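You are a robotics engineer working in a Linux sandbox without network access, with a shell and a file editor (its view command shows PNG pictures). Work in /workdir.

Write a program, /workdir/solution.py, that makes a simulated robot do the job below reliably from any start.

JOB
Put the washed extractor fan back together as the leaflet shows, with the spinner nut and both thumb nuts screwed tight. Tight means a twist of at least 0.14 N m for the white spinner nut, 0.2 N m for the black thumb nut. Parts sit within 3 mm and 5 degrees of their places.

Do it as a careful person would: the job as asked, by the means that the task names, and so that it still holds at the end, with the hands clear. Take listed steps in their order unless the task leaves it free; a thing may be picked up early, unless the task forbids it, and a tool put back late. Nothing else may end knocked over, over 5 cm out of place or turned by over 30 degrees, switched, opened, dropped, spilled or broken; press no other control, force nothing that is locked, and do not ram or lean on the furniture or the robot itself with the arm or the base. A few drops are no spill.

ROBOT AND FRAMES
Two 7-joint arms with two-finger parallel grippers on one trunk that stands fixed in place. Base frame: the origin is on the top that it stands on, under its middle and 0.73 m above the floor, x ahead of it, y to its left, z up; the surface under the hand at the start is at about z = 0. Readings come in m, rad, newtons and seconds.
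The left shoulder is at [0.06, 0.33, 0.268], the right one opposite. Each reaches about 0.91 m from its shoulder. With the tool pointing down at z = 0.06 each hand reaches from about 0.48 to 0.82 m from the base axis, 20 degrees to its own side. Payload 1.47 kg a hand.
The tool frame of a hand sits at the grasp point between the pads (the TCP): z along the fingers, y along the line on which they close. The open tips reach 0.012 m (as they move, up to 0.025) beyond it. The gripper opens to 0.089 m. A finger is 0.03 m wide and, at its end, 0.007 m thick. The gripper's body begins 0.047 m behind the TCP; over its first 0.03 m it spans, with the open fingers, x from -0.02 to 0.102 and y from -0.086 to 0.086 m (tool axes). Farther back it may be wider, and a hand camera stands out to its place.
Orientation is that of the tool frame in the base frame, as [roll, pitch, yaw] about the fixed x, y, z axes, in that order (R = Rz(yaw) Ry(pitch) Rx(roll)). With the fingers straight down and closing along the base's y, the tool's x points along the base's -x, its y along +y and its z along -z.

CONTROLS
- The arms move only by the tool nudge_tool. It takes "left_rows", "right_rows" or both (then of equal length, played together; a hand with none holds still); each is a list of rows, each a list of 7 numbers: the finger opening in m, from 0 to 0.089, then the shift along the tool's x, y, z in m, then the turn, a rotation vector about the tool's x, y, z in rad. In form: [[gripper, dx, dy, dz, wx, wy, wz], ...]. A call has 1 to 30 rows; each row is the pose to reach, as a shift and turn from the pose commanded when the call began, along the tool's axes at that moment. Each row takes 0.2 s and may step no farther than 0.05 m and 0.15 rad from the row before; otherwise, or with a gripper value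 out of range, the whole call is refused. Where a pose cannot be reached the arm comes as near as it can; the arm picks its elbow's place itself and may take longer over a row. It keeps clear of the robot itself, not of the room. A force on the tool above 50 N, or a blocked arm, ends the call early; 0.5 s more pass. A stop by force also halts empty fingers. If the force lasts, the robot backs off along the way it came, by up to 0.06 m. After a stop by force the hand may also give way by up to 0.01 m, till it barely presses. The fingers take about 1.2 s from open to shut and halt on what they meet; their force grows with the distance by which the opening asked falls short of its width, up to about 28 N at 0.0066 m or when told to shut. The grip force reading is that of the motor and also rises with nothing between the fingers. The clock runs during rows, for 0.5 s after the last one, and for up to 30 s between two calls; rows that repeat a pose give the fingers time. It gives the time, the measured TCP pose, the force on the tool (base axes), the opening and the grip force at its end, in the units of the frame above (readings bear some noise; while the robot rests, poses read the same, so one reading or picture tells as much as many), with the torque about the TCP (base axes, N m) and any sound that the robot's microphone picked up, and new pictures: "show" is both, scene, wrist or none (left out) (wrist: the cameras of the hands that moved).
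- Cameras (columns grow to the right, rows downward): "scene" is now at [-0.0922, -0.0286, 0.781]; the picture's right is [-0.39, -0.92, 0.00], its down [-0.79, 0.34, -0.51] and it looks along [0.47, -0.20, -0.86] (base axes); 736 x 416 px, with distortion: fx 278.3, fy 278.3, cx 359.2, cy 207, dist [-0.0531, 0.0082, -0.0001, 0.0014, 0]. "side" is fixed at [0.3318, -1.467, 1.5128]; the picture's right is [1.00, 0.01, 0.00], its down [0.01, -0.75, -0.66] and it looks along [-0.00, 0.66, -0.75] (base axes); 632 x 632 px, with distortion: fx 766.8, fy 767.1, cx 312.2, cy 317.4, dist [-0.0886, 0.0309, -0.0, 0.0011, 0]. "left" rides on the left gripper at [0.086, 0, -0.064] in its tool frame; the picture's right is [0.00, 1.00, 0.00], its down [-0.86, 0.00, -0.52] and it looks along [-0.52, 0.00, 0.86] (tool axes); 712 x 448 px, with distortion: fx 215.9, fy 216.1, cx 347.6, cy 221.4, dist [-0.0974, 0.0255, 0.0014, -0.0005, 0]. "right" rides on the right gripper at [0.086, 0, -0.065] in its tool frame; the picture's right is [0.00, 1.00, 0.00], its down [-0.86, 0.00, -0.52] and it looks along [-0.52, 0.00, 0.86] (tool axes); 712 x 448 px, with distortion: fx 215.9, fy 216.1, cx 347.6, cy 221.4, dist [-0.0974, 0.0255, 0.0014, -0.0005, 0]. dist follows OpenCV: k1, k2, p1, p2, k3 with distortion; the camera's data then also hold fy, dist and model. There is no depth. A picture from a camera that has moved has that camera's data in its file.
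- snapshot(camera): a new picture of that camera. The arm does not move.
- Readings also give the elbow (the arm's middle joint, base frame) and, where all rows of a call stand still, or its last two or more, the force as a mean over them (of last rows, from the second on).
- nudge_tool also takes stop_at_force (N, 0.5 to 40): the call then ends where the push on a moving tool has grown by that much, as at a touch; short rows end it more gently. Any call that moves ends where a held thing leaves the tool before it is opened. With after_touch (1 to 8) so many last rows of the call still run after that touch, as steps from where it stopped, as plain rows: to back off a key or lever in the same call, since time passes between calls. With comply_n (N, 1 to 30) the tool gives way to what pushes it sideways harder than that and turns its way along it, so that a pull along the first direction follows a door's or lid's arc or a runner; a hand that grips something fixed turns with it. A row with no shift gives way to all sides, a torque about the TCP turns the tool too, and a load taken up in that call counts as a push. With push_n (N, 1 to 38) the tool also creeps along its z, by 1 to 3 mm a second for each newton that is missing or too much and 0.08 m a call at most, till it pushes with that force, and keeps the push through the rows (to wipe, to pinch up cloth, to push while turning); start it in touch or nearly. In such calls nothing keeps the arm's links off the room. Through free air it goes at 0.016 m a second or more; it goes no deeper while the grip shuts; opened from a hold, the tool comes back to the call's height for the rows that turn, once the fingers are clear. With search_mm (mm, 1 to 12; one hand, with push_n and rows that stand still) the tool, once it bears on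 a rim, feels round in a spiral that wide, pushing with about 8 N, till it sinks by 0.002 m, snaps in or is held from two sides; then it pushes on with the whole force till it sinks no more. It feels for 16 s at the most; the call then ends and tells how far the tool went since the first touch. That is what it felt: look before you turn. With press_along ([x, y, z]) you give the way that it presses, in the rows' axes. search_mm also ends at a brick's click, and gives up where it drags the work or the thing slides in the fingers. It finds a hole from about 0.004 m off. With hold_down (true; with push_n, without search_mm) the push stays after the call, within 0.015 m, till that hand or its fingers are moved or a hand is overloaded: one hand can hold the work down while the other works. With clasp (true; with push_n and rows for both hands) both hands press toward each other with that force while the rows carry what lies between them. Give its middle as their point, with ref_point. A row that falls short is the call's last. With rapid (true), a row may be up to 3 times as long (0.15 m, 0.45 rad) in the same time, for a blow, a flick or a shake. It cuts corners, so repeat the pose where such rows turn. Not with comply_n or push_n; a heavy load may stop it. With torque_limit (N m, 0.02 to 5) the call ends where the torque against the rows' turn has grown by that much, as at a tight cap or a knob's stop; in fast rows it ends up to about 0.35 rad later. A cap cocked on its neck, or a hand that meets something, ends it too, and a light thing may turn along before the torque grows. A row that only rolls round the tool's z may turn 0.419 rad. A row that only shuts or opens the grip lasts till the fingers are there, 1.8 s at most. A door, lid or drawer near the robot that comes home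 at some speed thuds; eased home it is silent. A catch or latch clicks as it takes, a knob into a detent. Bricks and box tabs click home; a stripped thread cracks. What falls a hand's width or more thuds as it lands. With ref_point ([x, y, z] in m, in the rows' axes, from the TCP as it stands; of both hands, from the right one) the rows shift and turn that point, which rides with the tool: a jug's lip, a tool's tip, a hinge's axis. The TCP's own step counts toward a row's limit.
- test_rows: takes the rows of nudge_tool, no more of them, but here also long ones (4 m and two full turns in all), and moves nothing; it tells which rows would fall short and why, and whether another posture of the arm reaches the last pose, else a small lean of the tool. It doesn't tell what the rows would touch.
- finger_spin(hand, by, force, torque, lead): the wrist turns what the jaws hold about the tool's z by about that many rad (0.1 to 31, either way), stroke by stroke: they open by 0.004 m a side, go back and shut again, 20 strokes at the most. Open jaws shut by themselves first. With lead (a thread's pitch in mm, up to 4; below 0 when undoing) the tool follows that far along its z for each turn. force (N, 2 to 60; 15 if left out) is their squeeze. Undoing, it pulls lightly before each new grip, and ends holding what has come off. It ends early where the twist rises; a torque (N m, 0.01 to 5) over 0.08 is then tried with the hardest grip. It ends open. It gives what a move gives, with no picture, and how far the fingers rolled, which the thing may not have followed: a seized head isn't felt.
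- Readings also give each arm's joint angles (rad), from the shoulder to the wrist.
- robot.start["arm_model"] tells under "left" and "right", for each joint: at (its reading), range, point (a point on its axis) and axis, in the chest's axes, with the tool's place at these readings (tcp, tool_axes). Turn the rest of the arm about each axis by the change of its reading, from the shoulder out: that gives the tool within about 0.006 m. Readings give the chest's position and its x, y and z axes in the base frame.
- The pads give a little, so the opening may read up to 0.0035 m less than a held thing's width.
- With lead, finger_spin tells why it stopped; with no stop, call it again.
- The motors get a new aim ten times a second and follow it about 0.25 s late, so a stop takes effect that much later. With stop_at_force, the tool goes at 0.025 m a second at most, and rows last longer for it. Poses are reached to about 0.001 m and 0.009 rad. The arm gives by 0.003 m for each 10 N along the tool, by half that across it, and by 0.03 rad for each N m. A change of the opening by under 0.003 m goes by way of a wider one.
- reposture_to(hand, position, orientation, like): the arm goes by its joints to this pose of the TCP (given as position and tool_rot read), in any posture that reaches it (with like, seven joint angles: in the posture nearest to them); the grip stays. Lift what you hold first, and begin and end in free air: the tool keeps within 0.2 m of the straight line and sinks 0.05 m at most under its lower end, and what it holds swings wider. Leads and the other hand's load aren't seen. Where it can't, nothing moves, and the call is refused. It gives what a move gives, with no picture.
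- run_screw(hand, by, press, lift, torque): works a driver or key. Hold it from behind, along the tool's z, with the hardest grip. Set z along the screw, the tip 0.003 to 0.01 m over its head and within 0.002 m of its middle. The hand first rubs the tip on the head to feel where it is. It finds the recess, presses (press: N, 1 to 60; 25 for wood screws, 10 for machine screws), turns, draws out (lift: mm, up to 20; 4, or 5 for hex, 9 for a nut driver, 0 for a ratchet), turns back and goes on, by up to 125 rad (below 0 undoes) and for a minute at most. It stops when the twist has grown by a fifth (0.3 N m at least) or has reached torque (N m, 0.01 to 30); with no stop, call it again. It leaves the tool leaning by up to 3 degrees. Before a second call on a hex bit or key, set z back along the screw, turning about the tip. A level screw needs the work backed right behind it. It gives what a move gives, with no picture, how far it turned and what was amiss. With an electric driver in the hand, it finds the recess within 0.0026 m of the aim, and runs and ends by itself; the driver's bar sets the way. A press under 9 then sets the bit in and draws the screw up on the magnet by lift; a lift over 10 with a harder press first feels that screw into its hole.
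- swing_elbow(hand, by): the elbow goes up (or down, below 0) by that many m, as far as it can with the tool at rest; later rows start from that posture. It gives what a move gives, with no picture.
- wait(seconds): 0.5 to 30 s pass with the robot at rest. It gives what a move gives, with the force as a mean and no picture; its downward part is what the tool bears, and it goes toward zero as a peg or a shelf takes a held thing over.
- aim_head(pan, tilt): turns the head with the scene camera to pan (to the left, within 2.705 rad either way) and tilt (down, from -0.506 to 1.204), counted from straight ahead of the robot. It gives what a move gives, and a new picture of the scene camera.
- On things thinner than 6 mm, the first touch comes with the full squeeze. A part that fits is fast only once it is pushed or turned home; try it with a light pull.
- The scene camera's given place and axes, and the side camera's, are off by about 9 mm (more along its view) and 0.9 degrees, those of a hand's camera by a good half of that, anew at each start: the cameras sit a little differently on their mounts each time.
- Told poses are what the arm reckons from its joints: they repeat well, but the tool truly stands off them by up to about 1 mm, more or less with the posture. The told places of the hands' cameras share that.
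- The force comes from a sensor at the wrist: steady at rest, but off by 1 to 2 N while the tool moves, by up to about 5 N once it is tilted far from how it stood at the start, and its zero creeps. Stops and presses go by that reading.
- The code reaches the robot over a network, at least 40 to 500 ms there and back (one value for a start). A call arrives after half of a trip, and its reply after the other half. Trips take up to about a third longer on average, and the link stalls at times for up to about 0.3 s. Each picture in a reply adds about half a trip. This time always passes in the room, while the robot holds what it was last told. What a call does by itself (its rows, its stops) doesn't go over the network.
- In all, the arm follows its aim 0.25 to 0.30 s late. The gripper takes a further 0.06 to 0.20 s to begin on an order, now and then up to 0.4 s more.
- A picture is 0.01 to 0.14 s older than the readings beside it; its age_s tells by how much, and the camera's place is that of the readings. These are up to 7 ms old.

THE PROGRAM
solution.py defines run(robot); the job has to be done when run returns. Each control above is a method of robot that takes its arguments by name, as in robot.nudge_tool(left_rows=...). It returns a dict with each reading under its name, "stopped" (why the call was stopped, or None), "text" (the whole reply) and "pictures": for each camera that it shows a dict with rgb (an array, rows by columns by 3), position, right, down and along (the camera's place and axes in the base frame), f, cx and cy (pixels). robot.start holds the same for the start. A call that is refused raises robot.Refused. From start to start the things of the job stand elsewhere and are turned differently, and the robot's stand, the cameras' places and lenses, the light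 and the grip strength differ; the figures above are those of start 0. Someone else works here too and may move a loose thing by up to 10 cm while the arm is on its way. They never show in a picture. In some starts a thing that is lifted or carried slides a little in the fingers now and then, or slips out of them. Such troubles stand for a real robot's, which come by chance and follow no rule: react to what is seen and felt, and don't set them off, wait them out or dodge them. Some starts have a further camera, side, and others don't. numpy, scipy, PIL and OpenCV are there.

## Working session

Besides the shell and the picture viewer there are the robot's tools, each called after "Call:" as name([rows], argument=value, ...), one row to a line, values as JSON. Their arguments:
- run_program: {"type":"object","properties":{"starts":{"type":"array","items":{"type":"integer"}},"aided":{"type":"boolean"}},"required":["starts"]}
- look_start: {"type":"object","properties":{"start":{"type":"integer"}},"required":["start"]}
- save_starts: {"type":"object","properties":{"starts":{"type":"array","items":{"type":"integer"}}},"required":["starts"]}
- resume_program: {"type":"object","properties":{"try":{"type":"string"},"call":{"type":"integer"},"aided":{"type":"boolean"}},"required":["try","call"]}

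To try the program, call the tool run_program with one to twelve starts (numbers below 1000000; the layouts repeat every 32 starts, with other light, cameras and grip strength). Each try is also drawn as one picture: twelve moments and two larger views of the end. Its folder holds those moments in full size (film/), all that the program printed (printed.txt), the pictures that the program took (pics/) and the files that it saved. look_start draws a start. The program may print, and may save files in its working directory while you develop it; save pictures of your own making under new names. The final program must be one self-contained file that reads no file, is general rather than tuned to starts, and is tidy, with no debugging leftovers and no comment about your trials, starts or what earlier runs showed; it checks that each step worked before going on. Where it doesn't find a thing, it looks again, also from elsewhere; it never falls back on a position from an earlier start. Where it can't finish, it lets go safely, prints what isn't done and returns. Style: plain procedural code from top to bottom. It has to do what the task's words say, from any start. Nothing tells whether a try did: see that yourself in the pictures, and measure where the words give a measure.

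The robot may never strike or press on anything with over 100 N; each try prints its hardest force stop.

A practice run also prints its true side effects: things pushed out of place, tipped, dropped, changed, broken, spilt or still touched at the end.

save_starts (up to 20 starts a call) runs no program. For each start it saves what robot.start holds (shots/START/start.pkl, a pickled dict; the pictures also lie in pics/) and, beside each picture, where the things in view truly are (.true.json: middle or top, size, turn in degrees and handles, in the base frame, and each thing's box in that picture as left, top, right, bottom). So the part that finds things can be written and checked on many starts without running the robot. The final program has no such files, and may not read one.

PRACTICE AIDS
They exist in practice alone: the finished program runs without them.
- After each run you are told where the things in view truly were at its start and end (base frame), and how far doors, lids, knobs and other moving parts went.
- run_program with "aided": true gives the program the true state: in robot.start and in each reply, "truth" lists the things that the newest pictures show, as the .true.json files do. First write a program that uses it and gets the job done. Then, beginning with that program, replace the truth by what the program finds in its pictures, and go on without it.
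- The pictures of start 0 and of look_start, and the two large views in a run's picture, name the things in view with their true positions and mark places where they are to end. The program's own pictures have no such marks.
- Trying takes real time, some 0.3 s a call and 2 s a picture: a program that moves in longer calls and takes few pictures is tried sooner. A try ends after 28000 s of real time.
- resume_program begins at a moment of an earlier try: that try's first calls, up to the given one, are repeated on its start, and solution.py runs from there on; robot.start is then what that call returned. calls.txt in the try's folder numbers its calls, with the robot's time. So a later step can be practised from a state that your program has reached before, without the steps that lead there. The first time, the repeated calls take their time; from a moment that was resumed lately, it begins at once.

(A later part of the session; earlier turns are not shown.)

```bash
cd /workdir; cat src/50_grasp.py
```

```text
# ------------------------------------------------------------------ grasping

FAILED = []   # tool poses at which a grasp went wrong


def finger_points(gap):
    reach = gap / 2 + np.array([0.0, 0.004, 0.008])
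    return grid(np.linspace(-0.015, 0.015, 7), np.r_[reach, -reach], TIP - np.array([0.0, 0.005, 0.010, 0.015]))


def body_points(gap):
    """Points on the hand's hull behind the finger tips."""
    return np.vstack([
        grid([-0.015, 0.015], [gap / 2 + extra, -gap / 2 - extra], [z])
        for extra, z in ((0.013, 0.017), (0.013, -0.008), (0.03, -0.02), (0.045, -0.04), (0.045, -0.06))]
        + [grid([-0.022, 0.022], np.linspace(-0.05, 0.05, 5), [-0.047, -0.075]),
           grid([-0.04, 0.04], [-0.03, 0, 0.03], [-0.08])])


CAMERA_POINTS = grid([0.07, 0.085, 0.102], np.linspace(-0.045, 0.045, 5), [-0.054])


def clearance(points):
    """How far points stay from the fan, the tray's rim and rack, the head's pole and the arms' feet."""
    boxes = [(FAN.pose, (0, 0), (RIM_OUTER, RIM_OUTER), 0, RIM_TOP),
             (FAN.pose, (POCKET_X, 0), (0.018, 0.045), POCKET_BOTTOM, FAN.pocket_top),
             (np.eye(4), (-0.02, 0), (0.097, 0.027), 0, 0.105), (np.eye(4), (-0.03, 0), (0.055, 0.025), 0, 0.5)]
    if FAN.top > RIM_TOP:
        boxes.append((FAN.pose, (0, 0), (0.114, 0.116), 0, FAN.top))
    room = np.inf
    for side, foot in zip((1, -1), ARM_FOOT.values()):
        boxes += [(FAN.pose, (0, side * STUD_Y), (0.012, 0.012), 0, STUD_TOP),
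                  (TRAY.pose, (side * (TRAY_HALF[0] - 0.003), 0), (0.003, TRAY_HALF[1]), 0, TRAY_TOP),
                  (TRAY.pose, (0, side * (TRAY_HALF[1] - 0.003)), (TRAY_HALF[0], 0.003), 0, TRAY_TOP),
                  (TRAY.pose, (-0.040, -0.079 + side * 0.081), (0.082, 0.005), 0, 0.012),
                  (shift(*foot), (-0.07, 0), (0.03, 0.03), 0, 0.04)]
        outside = np.c_[np.linalg.norm(points[:, :2] - foot, axis=1) - FLANGE_RADIUS, points[:, 2] - FLANGE_TOP]
        room = min(room, np.linalg.norm(np.maximum(outside, 0), axis=1).min())
    poses, middles, halves, bottoms, tops = (np.array(column) for column in zip(*boxes))
    local = (points - poses[:, None, :3, 3]) @ poses[:, :3, :3]
    level = np.maximum(abs(local[..., :2] - middles[:, None]) - halves[:, None], 0)
    upward = np.maximum(np.maximum(local[..., 2] - tops[:, None], bottoms[:, None] - local[..., 2]), 0)
    return min(room, np.sqrt((level ** 2).sum(2) + upward ** 2).min())


def column_room(hand, points):
    """How far points stay outside the space that an arm keeps free around its own column."""
    offsets = points - [ARM_FOOT[hand][0] + 0.017, ARM_FOOT[hand][1], 0.051]
    return np.linalg.norm(np.minimum(offsets, [np.inf, np.inf, 0]), axis=1).min() - 0.066


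def clutter_map(view, middle, z, own=0.0):
    """A function that tells how busy the picture is at given places; bare table or tray gives zero."""
    step, half = 0.002, 0.2
    colours, seen, places = plan_view(view, middle, half, z, step)
    shades = cv2.GaussianBlur(np.log(np.maximum(colours, 0) + 25), (0, 0), 0.7)
    busy = np.clip((np.hypot(*np.gradient(shades, axis=(0, 1))).max(2) - 0.035) / 0.1, 0, 1)
    busy[~seen] = 0.3
    busy[np.linalg.norm(places[..., :2] - middle, axis=2) < own] = 0
    busy = cv2.GaussianBlur(cv2.dilate(busy, np.ones((3, 3))), (0, 0), 1.0)

    def at(points):
        cells = np.clip(np.round((points[:, :2] - middle + half) / step).astype(int), 0, len(busy) - 1)
        return busy[cells[:, 0], cells[:, 1]]
    return at


def hold_of(part, slide=0.0, lean=0.0):
    """The tool's pose in the part's axes; leaning, the fingers grip with their lower corner."""
    x, y, z = part.tips
    corner = 0.015 * np.sin(lean)
    tips = shift(x + slide - corner, y, max(z, min(z, part.ledge + 0.002) + abs(corner)))
    return tips @ turn(y=lean) @ DOWN @ shift(z=-TIP)


def elbow_room(hand, tool):
    """How much nearer the wrist could come to the shoulder before the elbow is folded up."""
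    x, y, z = apply(np.linalg.inv(tool), [*ARM_FOOT[hand], SHOULDER_HEIGHT])
    return np.hypot(max(np.hypot(x, y) - 0.076, 0), z + 0.247) - 0.135


def backed_off(part, tool, distance):
    """A pose on the way to or from a part: along the fingers for a round one, else straight above."""
    return tool @ shift(z=-distance) if part.turns > 2 else shift(z=distance) @ tool


def hand_cost(part, tool, clutter):
    """How cramped the hand is at a part and on its way there; infinite where the hand or the arm has no room."""
    hand, hover = part.hand, backed_off(part, tool, HOVER)
    elbow = min(elbow_room(hand, tool), elbow_room(hand, hover))
    if abs(twist_of(hand, tool)) > 2.8 or elbow < -0.02:
        return np.inf
    fingers, camera = apply(tool, finger_points(part.opening)), apply(tool, CAMERA_POINTS)
    hull = np.vstack([apply(pose, np.vstack([body_points(part.opening), CAMERA_POINTS])) for pose in (tool, hover)])
    column = column_room(hand, np.vstack([fingers, hull]))
    if column < 0 or camera[:, 2].min() < 0.018:
        return np.inf
    room = min(clearance(fingers), clearance(hull) - 0.001, column + 0.002)
    if room < 0.0005:
        return np.inf
    failed = sum(np.exp(-np.linalg.norm(as_step(np.linalg.inv(other) @ tool) * [50, 50, 50, 3, 3, 3]))
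                 for other in FAILED)
    return (clutter(fingers).mean() + 0.3 * clutter(fingers).max() + clutter(camera[camera[:, 2] < 0.042]).sum() / 15
            + failed + 0.0015 / min(room, 0.02) + 15 * max(0.012 - elbow, 0) + 30 * max(-elbow, 0)
            + 0.02 * abs(twist_of(hand, tool) - SIDE[hand]))


def first_in_reach(robot, part, options):
    """Of (cost, pose, hold) options, the cheapest that the arm reaches."""
    options = sorted((option for option in options if option[0] < np.inf), key=lambda option: option[0])
    for cost, pose, hold in options[:60]:
        if within_reach(robot, part.hand, backed_off(part, pose @ hold, HOVER), pose @ hold):
            dbg("  choice", round(cost, 2), mm(pose), mm6(np.linalg.inv(DOWN) @ hold), [o[0] for o in options].index(cost), "of", len(options))
            return pose, hold
    raise Trouble("no hold is within reach")


def plan_grasp(robot, part, pose, view):
    """The part's pose, turned to suit the hand, and the hold on it."""
    own = 0.0 if part.fallen else part.width / 2 + 0.005 if part.turns > 2 or part.upset else 0.1
    clutter = clutter_map(view, pose[:2, 3], pose[2, 3] + 0.008, own)
    ways = [(pose @ turn(z=2 * np.pi * k / part.turns), 0.0) for k in range(part.turns)]
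    options = []
    for turned, flip in ways + [(pose, np.pi)] * (part.turns == 1):
        for slide, lean in part.holds:
            hold = hold_of(part, slide, lean) @ turn(z=flip)
            cost = hand_cost(part, turned @ hold, clutter)
            odd = lean - part.holds[0][1]
            cost += 8 * abs(slide) + 0.2 * (odd != 0) + 0.3 * abs(odd) + 0.1 * (odd > 0)
            cost += 70 * max(slide * lean, 0) * (part.turns > 2 and not part.upset)   # has only the part's upper edge
            options.append((cost, turned, hold))
    return first_in_reach(robot, part, options)


def holding(hand):
    return ARM[hand]["gap"] == 0 and gap_of(hand) > 0.0012 and LAST[hand + "_grip_force"] > 8


def held_part():
    return next((ARM[hand]["part"] for hand in HANDS if holding(hand)), None)


def expect_held(part):
    if not holding(part.hand):
        raise Trouble(f"the {part.name} slipped out of the fingers")


def close_on(robot, part, pose, hold):
    """Shuts the fingers on a part and notes how it lies in them; tells whether they have it."""
    hand = part.hand
    grip(robot, hand, 0.0)
    dbg("  shut", status(hand))
    slip = as_step(np.linalg.inv(tool_of(hand)) @ pose @ hold)
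    ARM[hand].update(part=part, gauged=False, held=from_step(slip * [1, 0, 1, 0, 1, 0]) @ np.linalg.inv(hold))
    return holding(hand) and -min(0.005, 0.6 * part.width) < gap_of(hand) - part.width < 0.003


def take(robot, part, pose, hold):
    """Comes down on a part from close by, grips it and lifts it."""
    hand, tool = part.hand, pose @ hold
    play(robot, hand, line(ARM[hand]["aim"], backed_off(part, tool, 0.032)), part.opening)
    unloaded = LAST[hand + "_ft_force"][2]
    if part.release < part.opening:   # narrow the fingers once they are astride, to pass the neighbours
        feel_to(robot, hand, backed_off(part, tool, 0.011))
        grip(robot, hand, part.release)
    feel_to(robot, hand, shift(z=-0.006 * part.fallen) @ tool)   # a fallen slat is gripped as low as there is room
    low, fault = ARM[hand]["aim"], None
    if tool_of(hand)[2, 3] - tool[2, 3] > part.slack:
        fault = "did not get down beside"
    elif not close_on(robot, part, pose, hold):
        fault = "did not close on"
    else:
        play(robot, hand, [backed_off(part, low, 0.010)])
        dbg("  load", round(unloaded - LAST[hand + "_ft_force"][2], 1))
        if unloaded - LAST[hand + "_ft_force"][2] > part.weight + 2.0:
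            feel_to(robot, hand, low, 8.0)
            fault = "caught more than"
    if fault:
        dbg("  fault", fault, status(hand), went()[:200])
        grip(robot, hand, part.release)
    hover = backed_off(part, low, HOVER)
    play(robot, hand, line(ARM[hand]["aim"], hover, 0.02) + way_up(hand, hover, TRAVEL_HEIGHT, 0.02))
    if fault:
        raise Trouble(f"the fingers {fault} the {part.name}")


def pick(robot, part, pose, view):
    """Has a close look at a part that was seen in a view, and takes it."""
    grip(robot, part.hand, part.opening)
    pose, hold = plan_grasp(robot, part, pose, view)
    FAILED.append(pose @ hold)
    go(robot, part.hand, backed_off(part, pose @ hold, HOVER))
    views = [view, look(robot, part.hand)]
    pose, share = refine(views, part.outline, pose, part.leeway, (8, 5, 3, 1.5, 1.5))
    dbg("  hover", mm(pose), round(share, 2), "truth", tr(part.name, pose))
    if share < (0.3 if part.fallen else 0.4) or not -0.004 < pose[2, 3] < 0.04:
        raise Trouble(f"the {part.name} is no longer where it was")
    level = at_rest(part, pose)
    if abs(level[2, 3] - pose[2, 3]) < (0.003 if part.leeway == FREE else 0.006) and pose[2, 2] > np.cos(0.025):
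        pose = refine(views, part.outline, level, np.multiply(part.leeway, (1, 1, 0, 0, 0, 1)), (2, 1.5))[0]
    ARM[part.hand]["source"] = pose
    take(robot, part, pose, hold)
    FAILED.clear()
    expect_held(part)
    TAKEN.append(pose)


def badly_held(part):
    """Whether a part is held upset, a round one leaning, or a slat that was taken by its edges has snapped round."""
    if part.fallen:
        return gap_of(part.hand) < 0.012
    return part.upset or part.turns > 2 and ARM[part.hand]["held"][2, 2] > -0.998


def bare_spot(robot, part, hold):
    """A pose for a held part on a bare spot of the tray, or of the table beside it, where the hand has room."""
    hand = part.hand
    angle, _ = bearing(hand, tool_of(hand)[:3, 3])
    spans = np.outer(np.maximum(abs(part.rough[:, :2]).max(0) + 0.01, 0.036), np.linspace(-1, 1, 11))
    options = []
    for view in SURVEYS[hand]:
        middle = camera_of(view)[:2, 3]
        clutter = clutter_map(view, middle, 0.004)
        for place in middle + grid(np.arange(-0.14, 0.15, 0.02), np.arange(-0.14, 0.15, 0.02), [0])[:, :2]:
            azimuth, radius = bearing(hand, place)
            beyond_tray = (apply(np.linalg.inv(TRAY.pose), [*place, 0])[:2] * [1, -1] - TRAY_HALF > [0.07, -0.02]).any()
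            if not 0.23 < radius < 0.45 or place[0] < 0.05 or beyond_tray:
                continue
            cramped = max(0.3 - np.linalg.norm(place - FAN.pose[:2, 3]), 0) + max(0.28 - np.linalg.norm(place), 0)
            for yaw in (azimuth, azimuth + 1.2, azimuth - 1.2):
                pose = upright(*place, floor_under(place), yaw)
                around = apply(pose, grid(*spans, [0.0]))
                if clearance(around) > 0.008:
                    options.append((3 * clutter(around).mean() + 0.03 * abs(azimuth - angle) + 1.5 * cramped
                                    + hand_cost(part, pose @ hold, clutter), pose, hold))
    try:
        return first_in_reach(robot, part, options)[0]
    except Trouble:
        return ARM[hand]["source"]


def set_down(robot, hand):
    """Puts a held part back; a badly held one goes to a bare spot, where a slat or an upset part is tipped over."""
    part = ARM[hand]["part"]
    hold = turn(x=0.45 * (part.fallen and badly_held(part))) @ np.linalg.inv(ARM[hand]["held"])
    if part.upset:
        hold = hold_of(part, 0.0, np.copysign(0.55, hold[0, 0]))
    pose = bare_spot(robot, part, hold) if badly_held(part) else ARM[hand]["source"]
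    go(robot, hand, shift(z=0.03) @ pose @ hold)
    feel_to(robot, hand, shift(z=-0.004) @ pose @ hold, 3.0)
    dbg("  set down", mm(tool_of(hand) @ ARM[hand]["held"]), status(hand))
    grip(robot, hand, min(part.release, gap_of(hand) + 0.01))
    play(robot, hand, [ARM[hand]["aim"] @ shift(z=-0.004 * k) for k in range(1, 4)])
    rise(robot, hand)
    HINTS[part.name].append(pose)


def pass_to_left(robot, part):
    """Hands a slat that the right hand holds by its edges to the left one, which takes it by its faces."""
    held, hold = ARM["right"]["held"], hold_of(PASSED_SLAT)
    beside_fan = FAN.pose[1, 3] - np.copysign(0.21, FAN.pose[1, 3])
    go(robot, "right", shift(0.33, beside_fan, 0.18) @ turn(x=np.pi / 4) @ np.linalg.inv(held))
    expect_held(part)
    if badly_held(part):
        raise Trouble("the slat has turned over in the fingers")
    pose = tool_of("right") @ held @ turn(x=-np.pi / 2) @ shift(0, -0.002, -SLAT_TOP / 2)
    go(robot, "left", pose @ hold @ shift(z=-0.06), 0.028)
    dbg("  passing", status("left"), status("right"), look(robot, "left") and "", tr("slat", pose), mm(pose))
    if not feel_to(robot, "left", pose @ hold):
        close_on(robot, PASSED_SLAT, pose, hold)
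    passed = holding("left") and gap_of("left") < 0.013   # a slat that is held askew comes straight once it is let go
    ARM["left"]["source"] = upright(0.33, beside_fan, TRAY_FLOOR)
    leaving = "right" if passed else "left"
    grip(robot, leaving, 0.028)
    play(robot, leaving, line(ARM[leaving]["aim"], ARM[leaving]["aim"] @ shift(z=-0.08)))
    dbg("  passed", passed, status("left"), status("right"))
    park(robot, leaving)
    if not holding("left"):
        raise Trouble("the left hand did not get hold of the slat")


def fetch(robot, part):
    """Finds a loose part and picks it up, with the other hand out of the way."""
    for hand in HANDS:
        if hand != part.hand or hand not in MOUNT:
            park(robot, hand)
    if part.hand not in MOUNT:
        calibrate(robot, part.hand)
    kind, pose, view = locate(robot, part)
    HINTS[part.name].append(pose)
    pick(robot, kind, pose, view)
```

```bash
cd /workdir; cat src/60_fit.py src/main_full.py src/debug.py
```

```text
# ------------------------------------------------------------------- fitting

def track(view, part=None, pose=None):
    """Fits the fan, as far as a part does not hide it, to a view; tells whether it is where it was."""
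    outline = FAN.outline
    if part:
        outline = outline[~hidden_by(part, pose, camera_of(view)[:3, 3], apply(FAN.pose, outline[:, :3]))]
    seen, share = refine([view], outline, FAN.pose)
    dbg("  track", mm(seen), round(share, 2), len(outline), "truth", tr("frame"))
    there = share > (0.25 if apart(seen, FAN.pose) < 0.002 else 0.4)
    if there:
        FAN.pose = seen
    return there


def seek_fan(robot, part, held, seat):
    """Looks for the fan from high up, where it has been moved."""
    hand = part.hand
    for x, y in ((0.0, -0.12), (-0.05, 0.0), (0.05, -0.2)):
        go(robot, hand, upright(*FAN.pose[:2, 3] + [x, y], 0.24, yaw_of(seat)) @ np.linalg.inv(held))
        view = look(robot, hand)
        yaws = yaw_of(FAN.pose) + np.arange(-0.6, 0.6, 0.03)
        old, FAN.pose = FAN.pose, search([view], FAN.outline[::2], FAN.pose[:2, 3], 0.13, 0.0, yaws)[0][1]
        if track(view, part, view["tool"] @ held):
            return
        FAN.pose = old
    raise Trouble("the fan is not to be found")


def slat_in_hand(view, held):
    """How a slat lies in the fingers, by its sides and by where its cream colour ends."""
    view = {**view, "gap": 0.012}   # its far part shows between the fingers
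    pose = refine([view], SLAT_SIDES, view["tool"] @ held, (0, 0.003, 0, 0, 0, 0), (6, 3))[0]
    pose = refine([view], SLAT_SIDES, pose, (0, 0.003, 0, 0, 0, 0.003), (3, 2))[0]
    xs = np.arange(0.068, 0.108, 0.00025)
    colours = sample(view["image"], project(view, apply(pose, grid(xs, [-0.001, 0, 0.001], [TAB_TOP])))[None])
    colours = colours.reshape(3, -1, 3).mean(0)
    steps = np.convolve(colours @ CREAM / (colours.mean(1) + 60), np.repeat([-1, 1], 14), "valid") / 14
    pose = pose @ shift(xs[steps.argmax() + 14] - 0.088)
    dbg("  in hand", mm6(np.linalg.inv(view["tool"] @ held) @ pose), 0, "step", round(steps.max(), 3), "nominal", mm(view["tool"] @ held), "truth", tr("slat", pose))
    return np.linalg.inv(view["tool"]) @ pose if steps.max() > 0.05 else held


def in_hand(view, part, held):
    """How the part really lies in the fingers."""
    if part.name == "slat":
        return slat_in_hand(view, held)
    pivot = np.linalg.inv(held) @ shift(z=TIP - 0.005)
    least = find_edges(view, part.gripped, view["tool"] @ held, 2)["seen"]
    swings = [(0, 0)]
    if part.play[4]:
        swings += [(roll, pitch) for roll in {0, 4 * part.play[3]} for pitch in np.arange(-0.15, 0.16, 0.05)]
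    fits = []
    for roll, pitch in swings:
        for x in np.arange(-0.012, 0.0121, 0.003):
            start = view["tool"] @ held @ pivot @ shift(x) @ turn(roll, pitch) @ np.linalg.inv(pivot)
            pose, share = refine([view], part.gripped, start, part.play, (6, 3, 1.5, 1.5), pivot, least)
            slid = as_step(np.linalg.inv(view["tool"] @ held @ pivot) @ pose @ pivot)
            fits.append((share - 6 * np.linalg.norm(slid[:3]) - 0.8 * abs(slid[4]), share, slid))
        merit, share, slid = max(fits, key=lambda fit: fit[0])
        if merit > 0.7 and np.linalg.norm(slid[:3]) < 0.003 and abs(slid[4]) < 0.03:
            break
    dbg("  in hand", mm6(from_step(slid)), round(share, 2), "nominal", mm(view["tool"] @ held), "truth", tr(part.name, view["tool"] @ held), "gap", gap_of(part.hand))
    if part.turns > 2 and abs(slid[0]) < 0.004:   # the fingers hide too much of a round part to trust a small slide
        slid[0] *= 0.3
    return held @ pivot @ from_step(slid) @ np.linalg.inv(pivot) if share > 0.45 else held


def bring_over(robot, part, seat):
    """Carries a part to above its seat and has a look at both."""
    arm = ARM[part.hand]
    aside = shift(y=-np.copysign(1, seat[1, 3]) * part.aside, z=part.entry + 0.018 + abs(part.aside) / 3)
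    for _ in range(3):
        go(robot, part.hand, FAN.pose @ aside @ seat @ np.linalg.inv(arm["held"]))
        expect_held(part)
        view = look(robot, part.hand)
        arm["held"] = in_hand(view, part, arm["held"])
        if track(view, part, view["tool"] @ arm["held"]):
            return
        seek_fan(robot, part, arm["held"], seat)
    raise Trouble("the fan does not stay put")


def settle(robot, hand, tool, points):
    """Works the tool to a pose as closely as the joints allow, judged at the given points of it."""
    play(robot, hand, line(ARM[hand]["aim"], tool, 0.015))
    for _ in range(2):
        if np.linalg.norm((apply(tool, points) - apply(tool_of(hand), points))[:, :2], axis=1).max() < 0.0008:
            break
        play(robot, hand, [ARM[hand]["aim"] @ from_step(0.6 * as_step(np.linalg.inv(tool_of(hand)) @ tool))])


def lower_into(robot, part, seat):
    """Lowers a part, feeling for the way where it catches; tells whether it came near enough to its seat."""
    hand, held = part.hand, ARM[part.hand]["held"]
    home = part.thread + 0.002

    def above():
        return (tool_of(hand) @ held)[2, 3] - seat[2, 3]

    def descend(force):
        feel_to(robot, hand, shift(z=-above() - 0.002) @ ARM[hand]["aim"], force)
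        dbg("  lowered", round(above() * 1000, 1), status(hand))
        expect_held(part)

    def press(rows, **options):
        down = [float(v) for v in -ARM[hand]["aim"][2, :3]]
        play(robot, hand, [ARM[hand]["aim"]] * rows, press_along=down, **options)
        dbg("  searched" if "search_mm" in options else "  pushed", round(above() * 1000, 1), status(hand))
        expect_held(part)

    settle(robot, hand, shift(z=part.entry + 0.008) @ seat @ np.linalg.inv(held),
           apply(held, np.outer([1, -1], part.end)))
    descend(3.0)
    unsure = part.name == "slat" and not ARM[hand]["gauged"]   # one that has slid down may be home already
    for spiral in (None,) if unsure else (2.0, 3.5, None):
        before = np.inf
        while home < above() < before - 0.0015:
            before = above()
            press(6, push_n=4)
            if home + 0.006 < above() < before - 0.0015:
                descend(5.0)
        if above() <= max(home, 0.0025 if part.name == "slat" else 0.004):
            return True
        if spiral:
            press(3, push_n=6, search_mm=spiral)
    return False


def start_thread(robot, part, seat):
    """Gives a nut its first turn and tries it with a light pull; gives the TCP's place for spinning it."""
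    hand, held = part.hand, ARM[part.hand]["held"]
    axis = shift(*(seat[:2, 3] + (tool_of(hand) @ held)[:2, 3]) / 2)
    play(robot, hand, [axis @ turn(z=-0.125 * k) @ np.linalg.inv(axis) @ ARM[hand]["aim"] for k in range(1, 17)],
         push_n=3)
    dbg("  turned", mm(tool_of(hand) @ held), status(hand))
    caught = feel_to(robot, hand, shift(z=0.004) @ ARM[hand]["aim"], 2.5)
    dbg("  pulled", mm(tool_of(hand) @ held), status(hand))
    if not caught:
        raise Trouble(f"the {part.name} has not caught its thread")
    return np.r_[axis[:2, 3], seat[2, 3] + part.spin_at + TIP]


def wind_back(robot, part, place, heading):
    """Lets go of a nut and rolls back toward a heading, with the fingers too close for the bar's grips to meet them."""
    hand = part.hand
    grip(robot, hand, part.width + 0.0065)
    way = twist_of(hand, ARM[hand]["aim"]) - twist_of(hand, upright(*place, heading))
    roll(robot, hand, np.clip(way, -STROKE, STROKE))
    settle(robot, hand, pointing_down(*place, yaw_of(ARM[hand]["aim"])), np.zeros((1, 3)))


def screw_down(robot, part, place):
    """Runs a started nut down with a light grip and tightens it till the twist has twice risen to the torque.

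    Tells how far it was run down.
    """
    hand = part.hand
    turned, snug, tight = 0.0, False, 0
    if NOSPIN and part.name == "thumb nut": return 99   # DEV
    for _ in range(40):
        if snug:
            wind_back(robot, part, place, yaw_of(FAN.pose) + 0.5)
            LAST.update(robot.finger_spin(hand=hand, by=1.0, force=15, torque=part.torque, lead=0.01))
            ARM[hand].update(aim=tool_of(hand), gap=gap_of(hand))
            dbg("  spun", status(hand), went())
            snug = "rose to the torque" in str(LAST["stopped"])
            tight = tight + 1 if snug else 0
            if tight == 2:
                return turned
        else:
            wind_back(robot, part, place, bearing(hand, place)[0] + STROKE / 2)
            dbg("  back", status(hand))
            grip(robot, hand, part.width - 0.0035)
            dbg("  grip", status(hand))
            before = twist_of(hand, tool_of(hand))
            stop = roll(robot, hand, min(before + STROKE / 2, STROKE), torque_limit=0.07)
            turned += before - twist_of(hand, tool_of(hand))
            dbg("  stroke", round(turned, 2), status(hand), went()[:150])
            snug = stop is not None or turned > 42
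    raise Stuck(f"the {part.name} does not come tight")


def heights_over_seat(view, part, place):
    """How high over its seat a view shows a part: at both ends of a slat, else at the middle."""
    leeway, points = (0.0005, 0.0003, 0.01, 0.03, 0.03, 0.003), np.zeros((1, 3))
    if part.name == "slat":
        leeway, points = (0, 0, 0.01, 0, 0.1, 0), np.outer([1, -1], part.end)
    elif part.turns > 2:
        leeway = (0, 0, 0.01, 0, 0, 0)
    least = find_edges(view, part.outline, place, 2)["seen"]
    fits = [refine([view], part.outline, shift(z=z) @ place, leeway, least=least) for z in (0.0, 0.007, 0.014)]
    pose, share = max(fits, key=lambda fit: fit[1] - 20 * abs(fit[0][2, 3] - place[2, 3]))
    dbg("  check", np.round((apply(pose, points)[:, 2] - place[2, 3]) * 1000, 1), [(round((p[2, 3] - place[2, 3]) * 1000, 1), round(s, 2)) for p, s in fits], "truth", tr(part.name, pose))
    return (apply(pose, points)[:, 2] - place[2, 3]) * (share > 0.4)


def check_seat(robot, part, seat):
    """Draws the hand back from a part that it has let go, and tells how high over its seat that lies."""
    hand = part.hand
    over = lifted(ARM[hand]["aim"], max(tool_of(hand)[2, 3] + 0.04, 0.13))
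    heights = []
    for aside in (-0.06, 0.06) if part.name == "slat" else (0.0,):
        go(robot, hand, shift(x=aside) @ over, height=over[2, 3])
        view = look(robot, hand)
        if part.name != "panel":
            track(view, part, FAN.pose @ seat)
        heights.append(heights_over_seat(view, part, FAN.pose @ seat))
    return max(heights, key=max)


def note_fitted(part, seat):
    """Adds a part to the fan's bulk and, if it lies on top, to the outline by which the fan is tracked."""
    if part.name == "oil trap":
        FAN.pocket_top = seat[2, 3] + part.size[2]
    if seat[2, 3] >= RIM_TOP:
        covered = hidden_by(part, seat, apply(seat, [0, 0, 9.0]), FAN.outline[:, :3] * [1, 1, 0])
        added = placed(part.outline[::2 if part.name == "slat" else 1], *seat[:3, 3], yaw_of(seat))
        FAN.outline, FAN.top = np.vstack([FAN.outline[~covered], added]), 0.118


def gauge_slat(robot, hand):
    """Rests the held slat on the panel's margin to feel how far it has slid out of the fingers."""
    held = ARM[hand]["held"]
    margin = FAN.pose @ upright(0.1, 0, RIM_TOP + PLATE_TOP, -np.pi / 2)
    go(robot, hand, shift(z=0.025) @ margin @ np.linalg.inv(held))
    feel_to(robot, hand, shift(z=-0.008) @ margin @ np.linalg.inv(held), 3.0)
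    pose = tool_of(hand) @ held
    ARM[hand].update(gauged=True, held=np.linalg.inv(tool_of(hand)) @ shift(z=margin[2, 3] - pose[2, 3]) @ pose)
    dbg("  gauged", round((margin[2, 3] - pose[2, 3]) * 1000, 1), status(hand))


def fit(robot, part, seat, may_retake):
    """Fits the held part and lets go; one that then shows too high is taken again. Tells whether it is in place."""
    bring_over(robot, part, seat)
    place = FAN.pose @ seat
    lowered = lower_into(robot, part, place)
    if part.thread:
        turned = screw_down(robot, part, start_thread(robot, part, place))
        if check_seat(robot, part, seat).max() > 0.003 and turned < 20:
            raise Stuck(f"the {part.name} has jammed above its seat")
        return True
    if not lowered:
        raise Trouble(f"the {part.name} does not go into its place")
    grip(robot, part.hand, part.release)
    heights = check_seat(robot, part, seat)
    if FORCE and FORCE[0] == "retake " + part.name: heights = np.array([0.0041, -0.0041]); FORCE.pop(0)   # DEV
    if heights.max() < 0.004:
        return True
    if not may_retake:
        print(f"In doubt: the {part.name} felt home, but looks {heights.max() * 1000:.0f} mm high")
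        return True
    place = shift(z=heights.mean()) @ FAN.pose @ seat
    hold = hold_of(part, *part.holds[0])
    go(robot, part.hand, backed_off(part, place @ hold, HOVER), part.opening)
    take(robot, part, place, hold)
    return False


def install(robot, name, seat):
    """Fetches a part and fits it at a seat that is given in the frame's axes."""
    _tag[0] = name   # DEV
    troubles = failures = retakes = 0
    for _ in range(24):
        part = held_part()
        try:
            dbg("INSTALL", name, troubles, part and part.hand)
            if part is None:
                failures = 0
                fetch(robot, PARTS[name])
                if FORCE and FORCE[0][0] == "drop" and FORCE[0][1] == name: force_drop(robot, *FORCE.pop(0)[2:])   # DEV
            elif failures > 1 and (part.fallen or name != "slat") or badly_held(part):
                set_down(robot, part.hand)
            elif part.fallen:
                pass_to_left(robot, part)
            elif failures and name == "slat":
                failures = 0
                gauge_slat(robot, part.hand)
            elif fit(robot, part, seat, retakes < 2):
                HINTS[name].pop()
                return note_fitted(part, seat)
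            else:
                retakes += 1
        except Trouble as trouble:
            print(f"{trouble}; trying again")
            dbg("TROUBLE", trouble, status(PARTS[name].hand))
            if "slipped" in str(trouble): dbg("  then", look(robot, PARTS[name].hand) and "", tr(name))   # DEV
            troubles += 1
            failures += 1
            if troubles == 10:
                break
    raise Stuck(f"the {name} is not in place")


# ------------------------------------------------------------------- the job

STEPS = (   # the parts in the order of the leaflet, each with its seat in the frame's axes
    [("collar", upright(0, 0, MOTOR_TOP)),
     ("propeller", upright(0, 0, COLLAR_TOP)),
     ("spinner nut", upright(0, 0, HUB_TOP, NUT_HEADING)),
     ("oil trap", upright(POCKET_X, 0, POCKET_FLOOR, np.pi / 2)),
     ("panel", upright(0, 0, RIM_TOP))]
    + [("slat", upright(slot * SLOT_PITCH, 0, RIM_TOP + PLATE_TOP, -np.pi / 2)) for slot in range(3, -4, -1)]
    + [("clamp bar", upright(0, y, RIM_TOP + RAIL_TOP)) for y in (-STUD_Y, STUD_Y)]
    + [("thumb nut", upright(0, y, RIM_TOP + RAIL_TOP + BAR_TOP, NUT_HEADING)) for y in (-STUD_Y, STUD_Y)])


def stand_down(robot, hand):
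    """Puts back what a hand still holds and takes the hand out of the way."""
    try:
        if holding(hand):
            set_down(robot, hand)
        park(robot, hand)
    except (Trouble, robot.Refused) as trouble:
        print(f"The {hand} hand is not clear: {trouble}")


RESUME = None   # DEV
UNTIL = 99   # DEV
NOSPIN = False   # DEV
FORCE = []   # DEV
DEV_SKIP = True   # DEV
CK = [1, 2, 3, 4, 6, 7, 8, 9, 10, 11, 12, 13, 15, 16, 18, 19]   # DEV
def run(robot):
    robot = _Proxy(robot)   # DEV
    LAST.update(robot.start)
    for hand in HANDS:
        ARM[hand].update(aim=tool_of(hand), gap=WIDE_OPEN)
    if RESUME: restore(robot, f'{RESUME[0]}/ck_{RESUME[1]}')   # DEV
    for done, (name, seat) in enumerate(STEPS):
        if RESUME and CK[done] < RESUME[1] or CK[done] > UNTIL: continue   # DEV
        checkpoint(str(CK[done]))   # DEV
        try:
            install(robot, name, seat)
        except (Stuck, robot.Refused) as reason:
            if DEV_SKIP and isinstance(reason, Stuck) and name != "panel" and not held_part(): print("SKIPPED", reason); dbg("SKIPPED", reason); continue   # DEV
            print(f"Stopped: {reason}. Not fitted: {', '.join(name for name, _ in STEPS[done:])}.")
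            break
    else:
        print("The fan is put together and its three nuts are tight.")
    checkpoint("20")   # DEV
    for hand in sorted(HANDS, key=holding, reverse=True):
        stand_down(robot, hand)


import pickle as _pk, time as _tm, copy as _cp
np.set_printoptions(suppress=True, linewidth=200)
_views = []
_look = look
def look(robot, hand):
    v = _look(robot, hand)
    _views.append({**{k: x for k, x in v.items() if k != 'image'}, 'mount': MOUNT.get(hand, np.eye(4)).copy(), 't': LAST['time_s'], 'tag': _tag[0], 'call': _count[0]})
    _pk.dump(_views, open('views.pkl', 'wb'))
    return v
_tag = ['']
_count = [0]
_truth = {}
_log = open('log.txt', 'w')
def dbg(*a):
    print(f"[{LAST.get('time_s', 0):.0f} c{_count[0]} v{len(_views) - 1}]", *a, file=_log, flush=True)
def mm(T):
    return np.round(np.r_[T[:3, 3] * 1000, np.degrees(yaw_of(T))], 1)
def mm6(T):
    s = as_step(T)
    return np.round(np.r_[s[:3] * 1000, np.degrees(s[3:])], 1)
def truth(name):
    return [t for t in _truth.get('now', []) if name in t['name']]
def status(hand):
    return (f"{mm(tool_of(hand))} F{np.round(LAST[hand + '_ft_force'], 1)} M{np.round(LAST[hand + '_moment'], 2)} "
            f"gap {gap_of(hand) * 1000:.1f} grip {LAST[hand + '_grip_force']} stop {str(LAST.get('stopped'))[:60]}")
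class _Proxy:
    def __init__(self, robot):
        self._r = robot; self.start = robot.start; self.Refused = robot.Refused
        self._calls = open('calls_full.txt', 'w')
        _truth['now'] = robot.start.get('truth', [])
    def __getattr__(self, name):
        def call(**kw):
            try:
                out = getattr(self._r, name)(**kw)
            except self.Refused as e:
                print(_count[0], name, 'REFUSED', e, kw, file=self._calls, flush=True); raise
            _count[0] += 1
            if out.get('truth'): _truth['now'] = out['truth']
            short = {k: (f'{len(v)} rows, last {np.round(v[-1], 4)}' if k.endswith('_rows') else v) for k, v in kw.items()}
            print('##', _count[0], name, short, '\n', out.get('text', '') if name != 'snapshot' else '', file=self._calls, flush=True)
            return out
        return call
def checkpoint(name, **more):
    _pk.dump({'MOUNT': MOUNT, 'ARM': ARM, 'JOB': globals().get('JOB', {}), 'FAN': vars(FAN), 'TAKEN': TAKEN, 'TRAY': TRAY.pose, 'HINTS': HINTS, 'SURVEYS': {h: [{**v, 'image': v['image'].astype(np.float16)} for v in vs] for h, vs in SURVEYS.items()}, 'count': _count[0], 'LAST': {k: v for k, v in LAST.items() if k != 'pictures'}, **more}, open(f'ck_{name}.pkl', 'wb'))
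    dbg('checkpoint', name)
def restore(robot, path):
    import glob
    s = _pk.load(open(glob.glob('/workdir/runs/' + path + '.pkl')[0], 'rb'))
    MOUNT.update({h: m for h, m in s['MOUNT'].items() if not np.array_equal(m, np.eye(4))}); ARM.update({h: {'gauged': False, **a} for h, a in s['ARM'].items()}); globals().setdefault('JOB', {}).update(s['JOB']); _count[0] = s['count']
    vars(FAN).update(s['FAN']); TAKEN.extend(s['TAKEN']); SURVEYS.update({h: [{**v, 'image': v['image'].astype(np.float32)} for v in vs] for h, vs in s['SURVEYS'].items()})
    LAST.update(s['LAST']); LAST.update(robot.start); HINTS.update(s.get('HINTS', {}))
    if 'TRAY' in s: TRAY.pose = s['TRAY']
    elif 'right' in SURVEYS: track_tray(SURVEYS['right'])
    return s
def tr(name, pose=None):
    key = {'spinner nut': 'spinner', 'clamp bar': 'bar', 'thumb nut': 'thumb', 'oil trap': 'oil'}.get(name, name)
    T = truth(key)
    if pose is not None and T: T = [min(T, key=lambda t: np.linalg.norm(np.array(t['centre']) - pose[:3, 3]))]
    return [([round(c * 1000) for c in t['centre'][:2]], [round(c * 1000) for c in t['foot_top_z']], t['yaw'] + 90, t['tilt']) for t in T]
def went():
    skip = ('time_s', 'left_', 'right_', 'chest', 'head pan', 'right joints', 'left joints')
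    return ' | '.join(l for l in LAST['text'].split('\n') if not l.startswith(skip))
def force_drop(robot, offset, height, push, yaw=0.0):
    hand = held_part().hand
    pose = shift(*offset, height) @ ARM[hand]['source'] @ turn(z=yaw)
    go(robot, hand, pose @ np.linalg.inv(ARM[hand]['held']))
    grip(robot, hand, 0.05); play(robot, hand, [shift(z=0.006) @ ARM[hand]['aim']])
    play(robot, hand, line(ARM[hand]['aim'], ARM[hand]['aim'] @ shift(y=push), 0.04)); rise(robot, hand)
    dbg('FORCED DROP', look(robot, hand) and '', tr(ARM[hand]['part'].name, pose))
def kind_of(part):
    return 'kind%d' % ([id(k) for k in DROPPED.get(part.name, [])] + [id(part)]).index(id(part)) if part.fallen or part.upset else ''
```

```bash
cd /workdir; cat tools/off.py; cat tools/t_margin.py; cat /tmp/t_fall.py; cat tools/full.sh tools/build.sh tools/final.sh; ls runs | tail -30
```

```text
import glob,json,pickle,numpy as np,cv2,sys,os
np.set_printoptions(suppress=True,linewidth=200)
exec(''.join(open(f).read() for f in sorted(glob.glob('/workdir/src/[0-9]*.py'))))
def dbg(*a): print(*a)
def mm6(T): return np.round(as_step(T)*[1000,1000,1000,57.3,57.3,57.3],1)
def mm(T): return np.round(np.r_[T[:3,3]*1000,np.degrees(yaw_of(T))],1)
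def load_run(d):
    d=sorted(glob.glob(f'/workdir/runs/{d}*'))[0]
    V=pickle.load(open(d+'/views.pkl','rb'))
    fs=[f for f in sorted(glob.glob(d+'/pics/*.json'),key=lambda f:int(os.path.basename(f).split('_')[0])) if ('left' in f or 'right' in f) and 'true' not in f]
    J=[(f,json.load(open(f))) for f in fs]
    k=0
    for v in V:
        while not(v['hand'] in os.path.basename(J[k][0]) and np.allclose(J[k][1]['position'],v['told'][:3,3],atol=2e-5)): k+=1
        v['file']=J[k][0].replace('.json','.png'); k+=1
        v['rgb']=cv2.imread(v['file'])[:,:,::-1].copy()
        v['image']=cv2.GaussianBlur(v['rgb'].astype(np.float32),(0,0),0.6)
        MOUNT[v['hand']]=v['mount']
    return V
def true_things(start):
    th={}
    for f in glob.glob(f'/workdir/shots/{start%32}/pics/*.true.json'):
        for t in json.load(open(f))['things']: th[(t['name'],tuple(t['centre']))]=t
    return list(th.values())
def save(name,rgb): cv2.imwrite(name,np.ascontiguousarray(np.clip(rgb,0,255).astype(np.uint8)[:,:,::-1]))
def tile(ims,cols):
    H=max(i.shape[0] for i in ims);W=max(i.shape[1] for i in ims)
    ims=[cv2.copyMakeBorder(np.clip(i,0,255).astype(np.uint8),0,H-i.shape[0],0,W-i.shape[1],0) for i in ims]
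    while len(ims)%cols: ims.append(ims[0]*0)
    return np.vstack([np.hstack(ims[i:i+cols]) for i in range(0,len(ims),cols)])
def draw(v,outline=None,pose=None,sc=1.0,text=None,im=None):
    if im is None: im=cv2.resize(v['rgb'],None,fx=sc,fy=sc,interpolation=cv2.INTER_CUBIC if sc>=1 else cv2.INTER_AREA)
    if outline is not None:
        P=apply(pose,outline[:,:3]); uv=(project(v,P)+.5)*sc-.5; ok=in_sight(v,P)
        for (a,b),o in zip(uv,ok):
            if abs(a)<5000 and abs(b)<5000: cv2.circle(im,(int(round(a)),int(round(b))),0 if sc<2 else 1,(255,0,0) if o else (0,0,255),-1)
    if text is not None: cv2.putText(im,str(text),(3,14),0,0.5,(255,255,0),1)
    return im
FORCE=[]
def tr(*a): return ""
def tri(obs):
    "obs: [(view,(u,v))]"
    r=least_squares(lambda p: np.concatenate([project(v,p)-np.array(uv) for v,uv in obs]),np.r_[camera_of(obs[0][0])[:2,3],0.0])
    return np.round(r.x*1000,1),np.round(abs(r.fun).max(),1)
def onz(v,uv,z):
    r=least_squares(lambda p: project(v,np.r_[p,z])-np.array(uv),camera_of(v)[:2,3]); return np.round(r.x*1000,1)
def kind_of(part): return ("kind%d" % [id(k) for k in DROPPED[part.name]].index(id(part))) if part.fallen or part.upset else ""
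import re,glob,sys,collections,numpy as np
np.set_printoptions(suppress=True,linewidth=200)
S=collections.defaultdict(list)
for f in sorted(glob.glob(f'/workdir/runs/{sys.argv[1]}_start*/log.txt')):
    name=None; spots=[]; run=f.split('/')[3]
    for l in open(f):
        l=l.replace('np.float64','')
        m=re.search(r'INSTALL (.*?) \d',l)
        if m: name=m[1]
        m=re.search(r'v(\d+)\]\s+spot \D*? (\S+) \[([^\]]*)\] (\S+) (\S+)',l)
        if m: spots.append((int(m[1]),float(m[2]),float(m[4]),float(m[5])))
        m=re.search(r'v(\d+)\]\s+hover \[[^\]]*\] (\S+)',l)
        if m:
            c=[s for s in spots if s[0]==int(m[1])-1 and s[2]>=s[3]]
            if c:
                b=max(c,key=lambda s:s[1]+s[2]); S[name,'score'].append(b[1]); S[name,'spot share'].append(b[2]); S[name,'spot margin'].append(b[2]-b[3])
            S[name,'hover'].append(float(m[2])); S[name,'looks'].append(len({s[0] for s in spots})); spots=[]
        m=re.search(r'in hand \[[^\]]*\] (\S+)( step (\S+))?',l)
        if m: S[name,'in hand'].append(float(m[3] or m[1]))
        m=re.search(r'track \[[^\]]*\] (\S+)',l)
        if m: S[name,'track'].append(float(m[1]))
        m=re.search(r'check .*?(\[\(\(.*\)\)\]) truth',l)
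        if m: S[name,'check'].append(max(s for h,s in eval(m[1])))
        m=re.search(r'likely (\D*?) \[\(\((\S+)\)',l)
        if m and not spots: S[name,'likely'].append(float(m[2]))
for k in sorted(S):
    a=np.sort(S[k]); print(*k,len(a),'low',a[:8].round(2),'median',round(np.median(a),2),'high',a[-3:].round(2))
exec(open('/workdir/tools/off.py').read())
import re,time
for run in ('029_start33','032_start33','033_start82','038_start134','039_start76'):
    V=load_run(run); seen=set(); n=0
    for l in open(f'runs/{run}/log.txt'):
        m=re.match(r'\[\d+ c\d+ v(\d+)\]\s+tray \[([^\]]*)\] (\S+)',l)
        if m and float(m[3])>.6: t=np.array(m[2].split(),float); TRAY.pose=upright(*t[:3]/1000,np.radians(t[3]))
        m=re.match(r'\[\d+ c\d+ v(\d+)\]\s+spot slat \S+ \[([^\]]*)\].*fallen',l)
        if m and m[1] not in seen and n<3:
            seen.add(m[1]); n+=1; v=V[int(m[1])]; MOUNT['right']=v['mount']; p=np.array(m[2].split(),float)
            FAN.pose=shift(9,9)
            print(run,m[1],p); t0=time.time()
            _d=dbg; dbg=lambda *a:None
            f=sorted([x for k in DROPPED['slat'] for x in spot(v,k,upright(*p[:3]/1000))],key=lambda x:-x[0]); dbg=_d
            for x in f[:4]: print('    ',round(x[0],2),kind_of(x[1]),mm(x[2]))
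            print('    time',round(time.time()-t0,1))
        if 'hover' in l and n and 'truth' in l and '(' in l and re.search(r', (9\d|8\d|1\d\d|[67]\d)\)\]',l): print('   ',l.strip()[:150])
#!/bin/bash
# full.sh [RUN STEP [UNTIL [FORCE]]]
cd /workdir
if [ -n "$1" ]; then sed "s/^RESUME = None/RESUME = ('$1', $2)/; s/^UNTIL = 99/UNTIL = ${3:-99}/; s/^FORCE = \[\]/FORCE = [$4]/" src/main_full.py > /tmp/_m.py; grep "checkpoint $2\$" runs/$1/log.txt; else cp src/main_full.py /tmp/_m.py; fi
tools/build.sh /tmp/_m.py
#!/bin/bash
# build.sh main_file [nodebug]
cd /workdir
if [ -z "$2" ]; then cat src/[0-9]*.py src/debug.py $1 > solution.py; else cat src/[0-9]*.py $1 > solution.py; fi
python3 -c "import ast;ast.parse(open('solution.py').read())"
#!/bin/bash
# builds the tidy solution.py
cd /workdir
cat src/[0-9]*.py src/main_full.py | grep -v -E '^\s*dbg\(|# DEV$' > solution.py
python3 -c "import ast;ast.parse(open('solution.py').read())" && grep -n -E 'dbg|_tag|FORCE|NOSPIN|checkpoint|mm6?\(|\btr\(|status\(' solution.py; wc -l solution.py
036_start12
036_start14
036_start19
036_start3
037_start12
037_start14
038_start113
038_start115
038_start116
038_start129
038_start134
038_start135
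038_start151
038_start154
038_start159
038_start61
038_start76
038_start78
039_start115
039_start129
039_start151
039_start162
039_start169
039_start170
039_start173
039_start181
039_start185
039_start187
039_start190
039_start76
```

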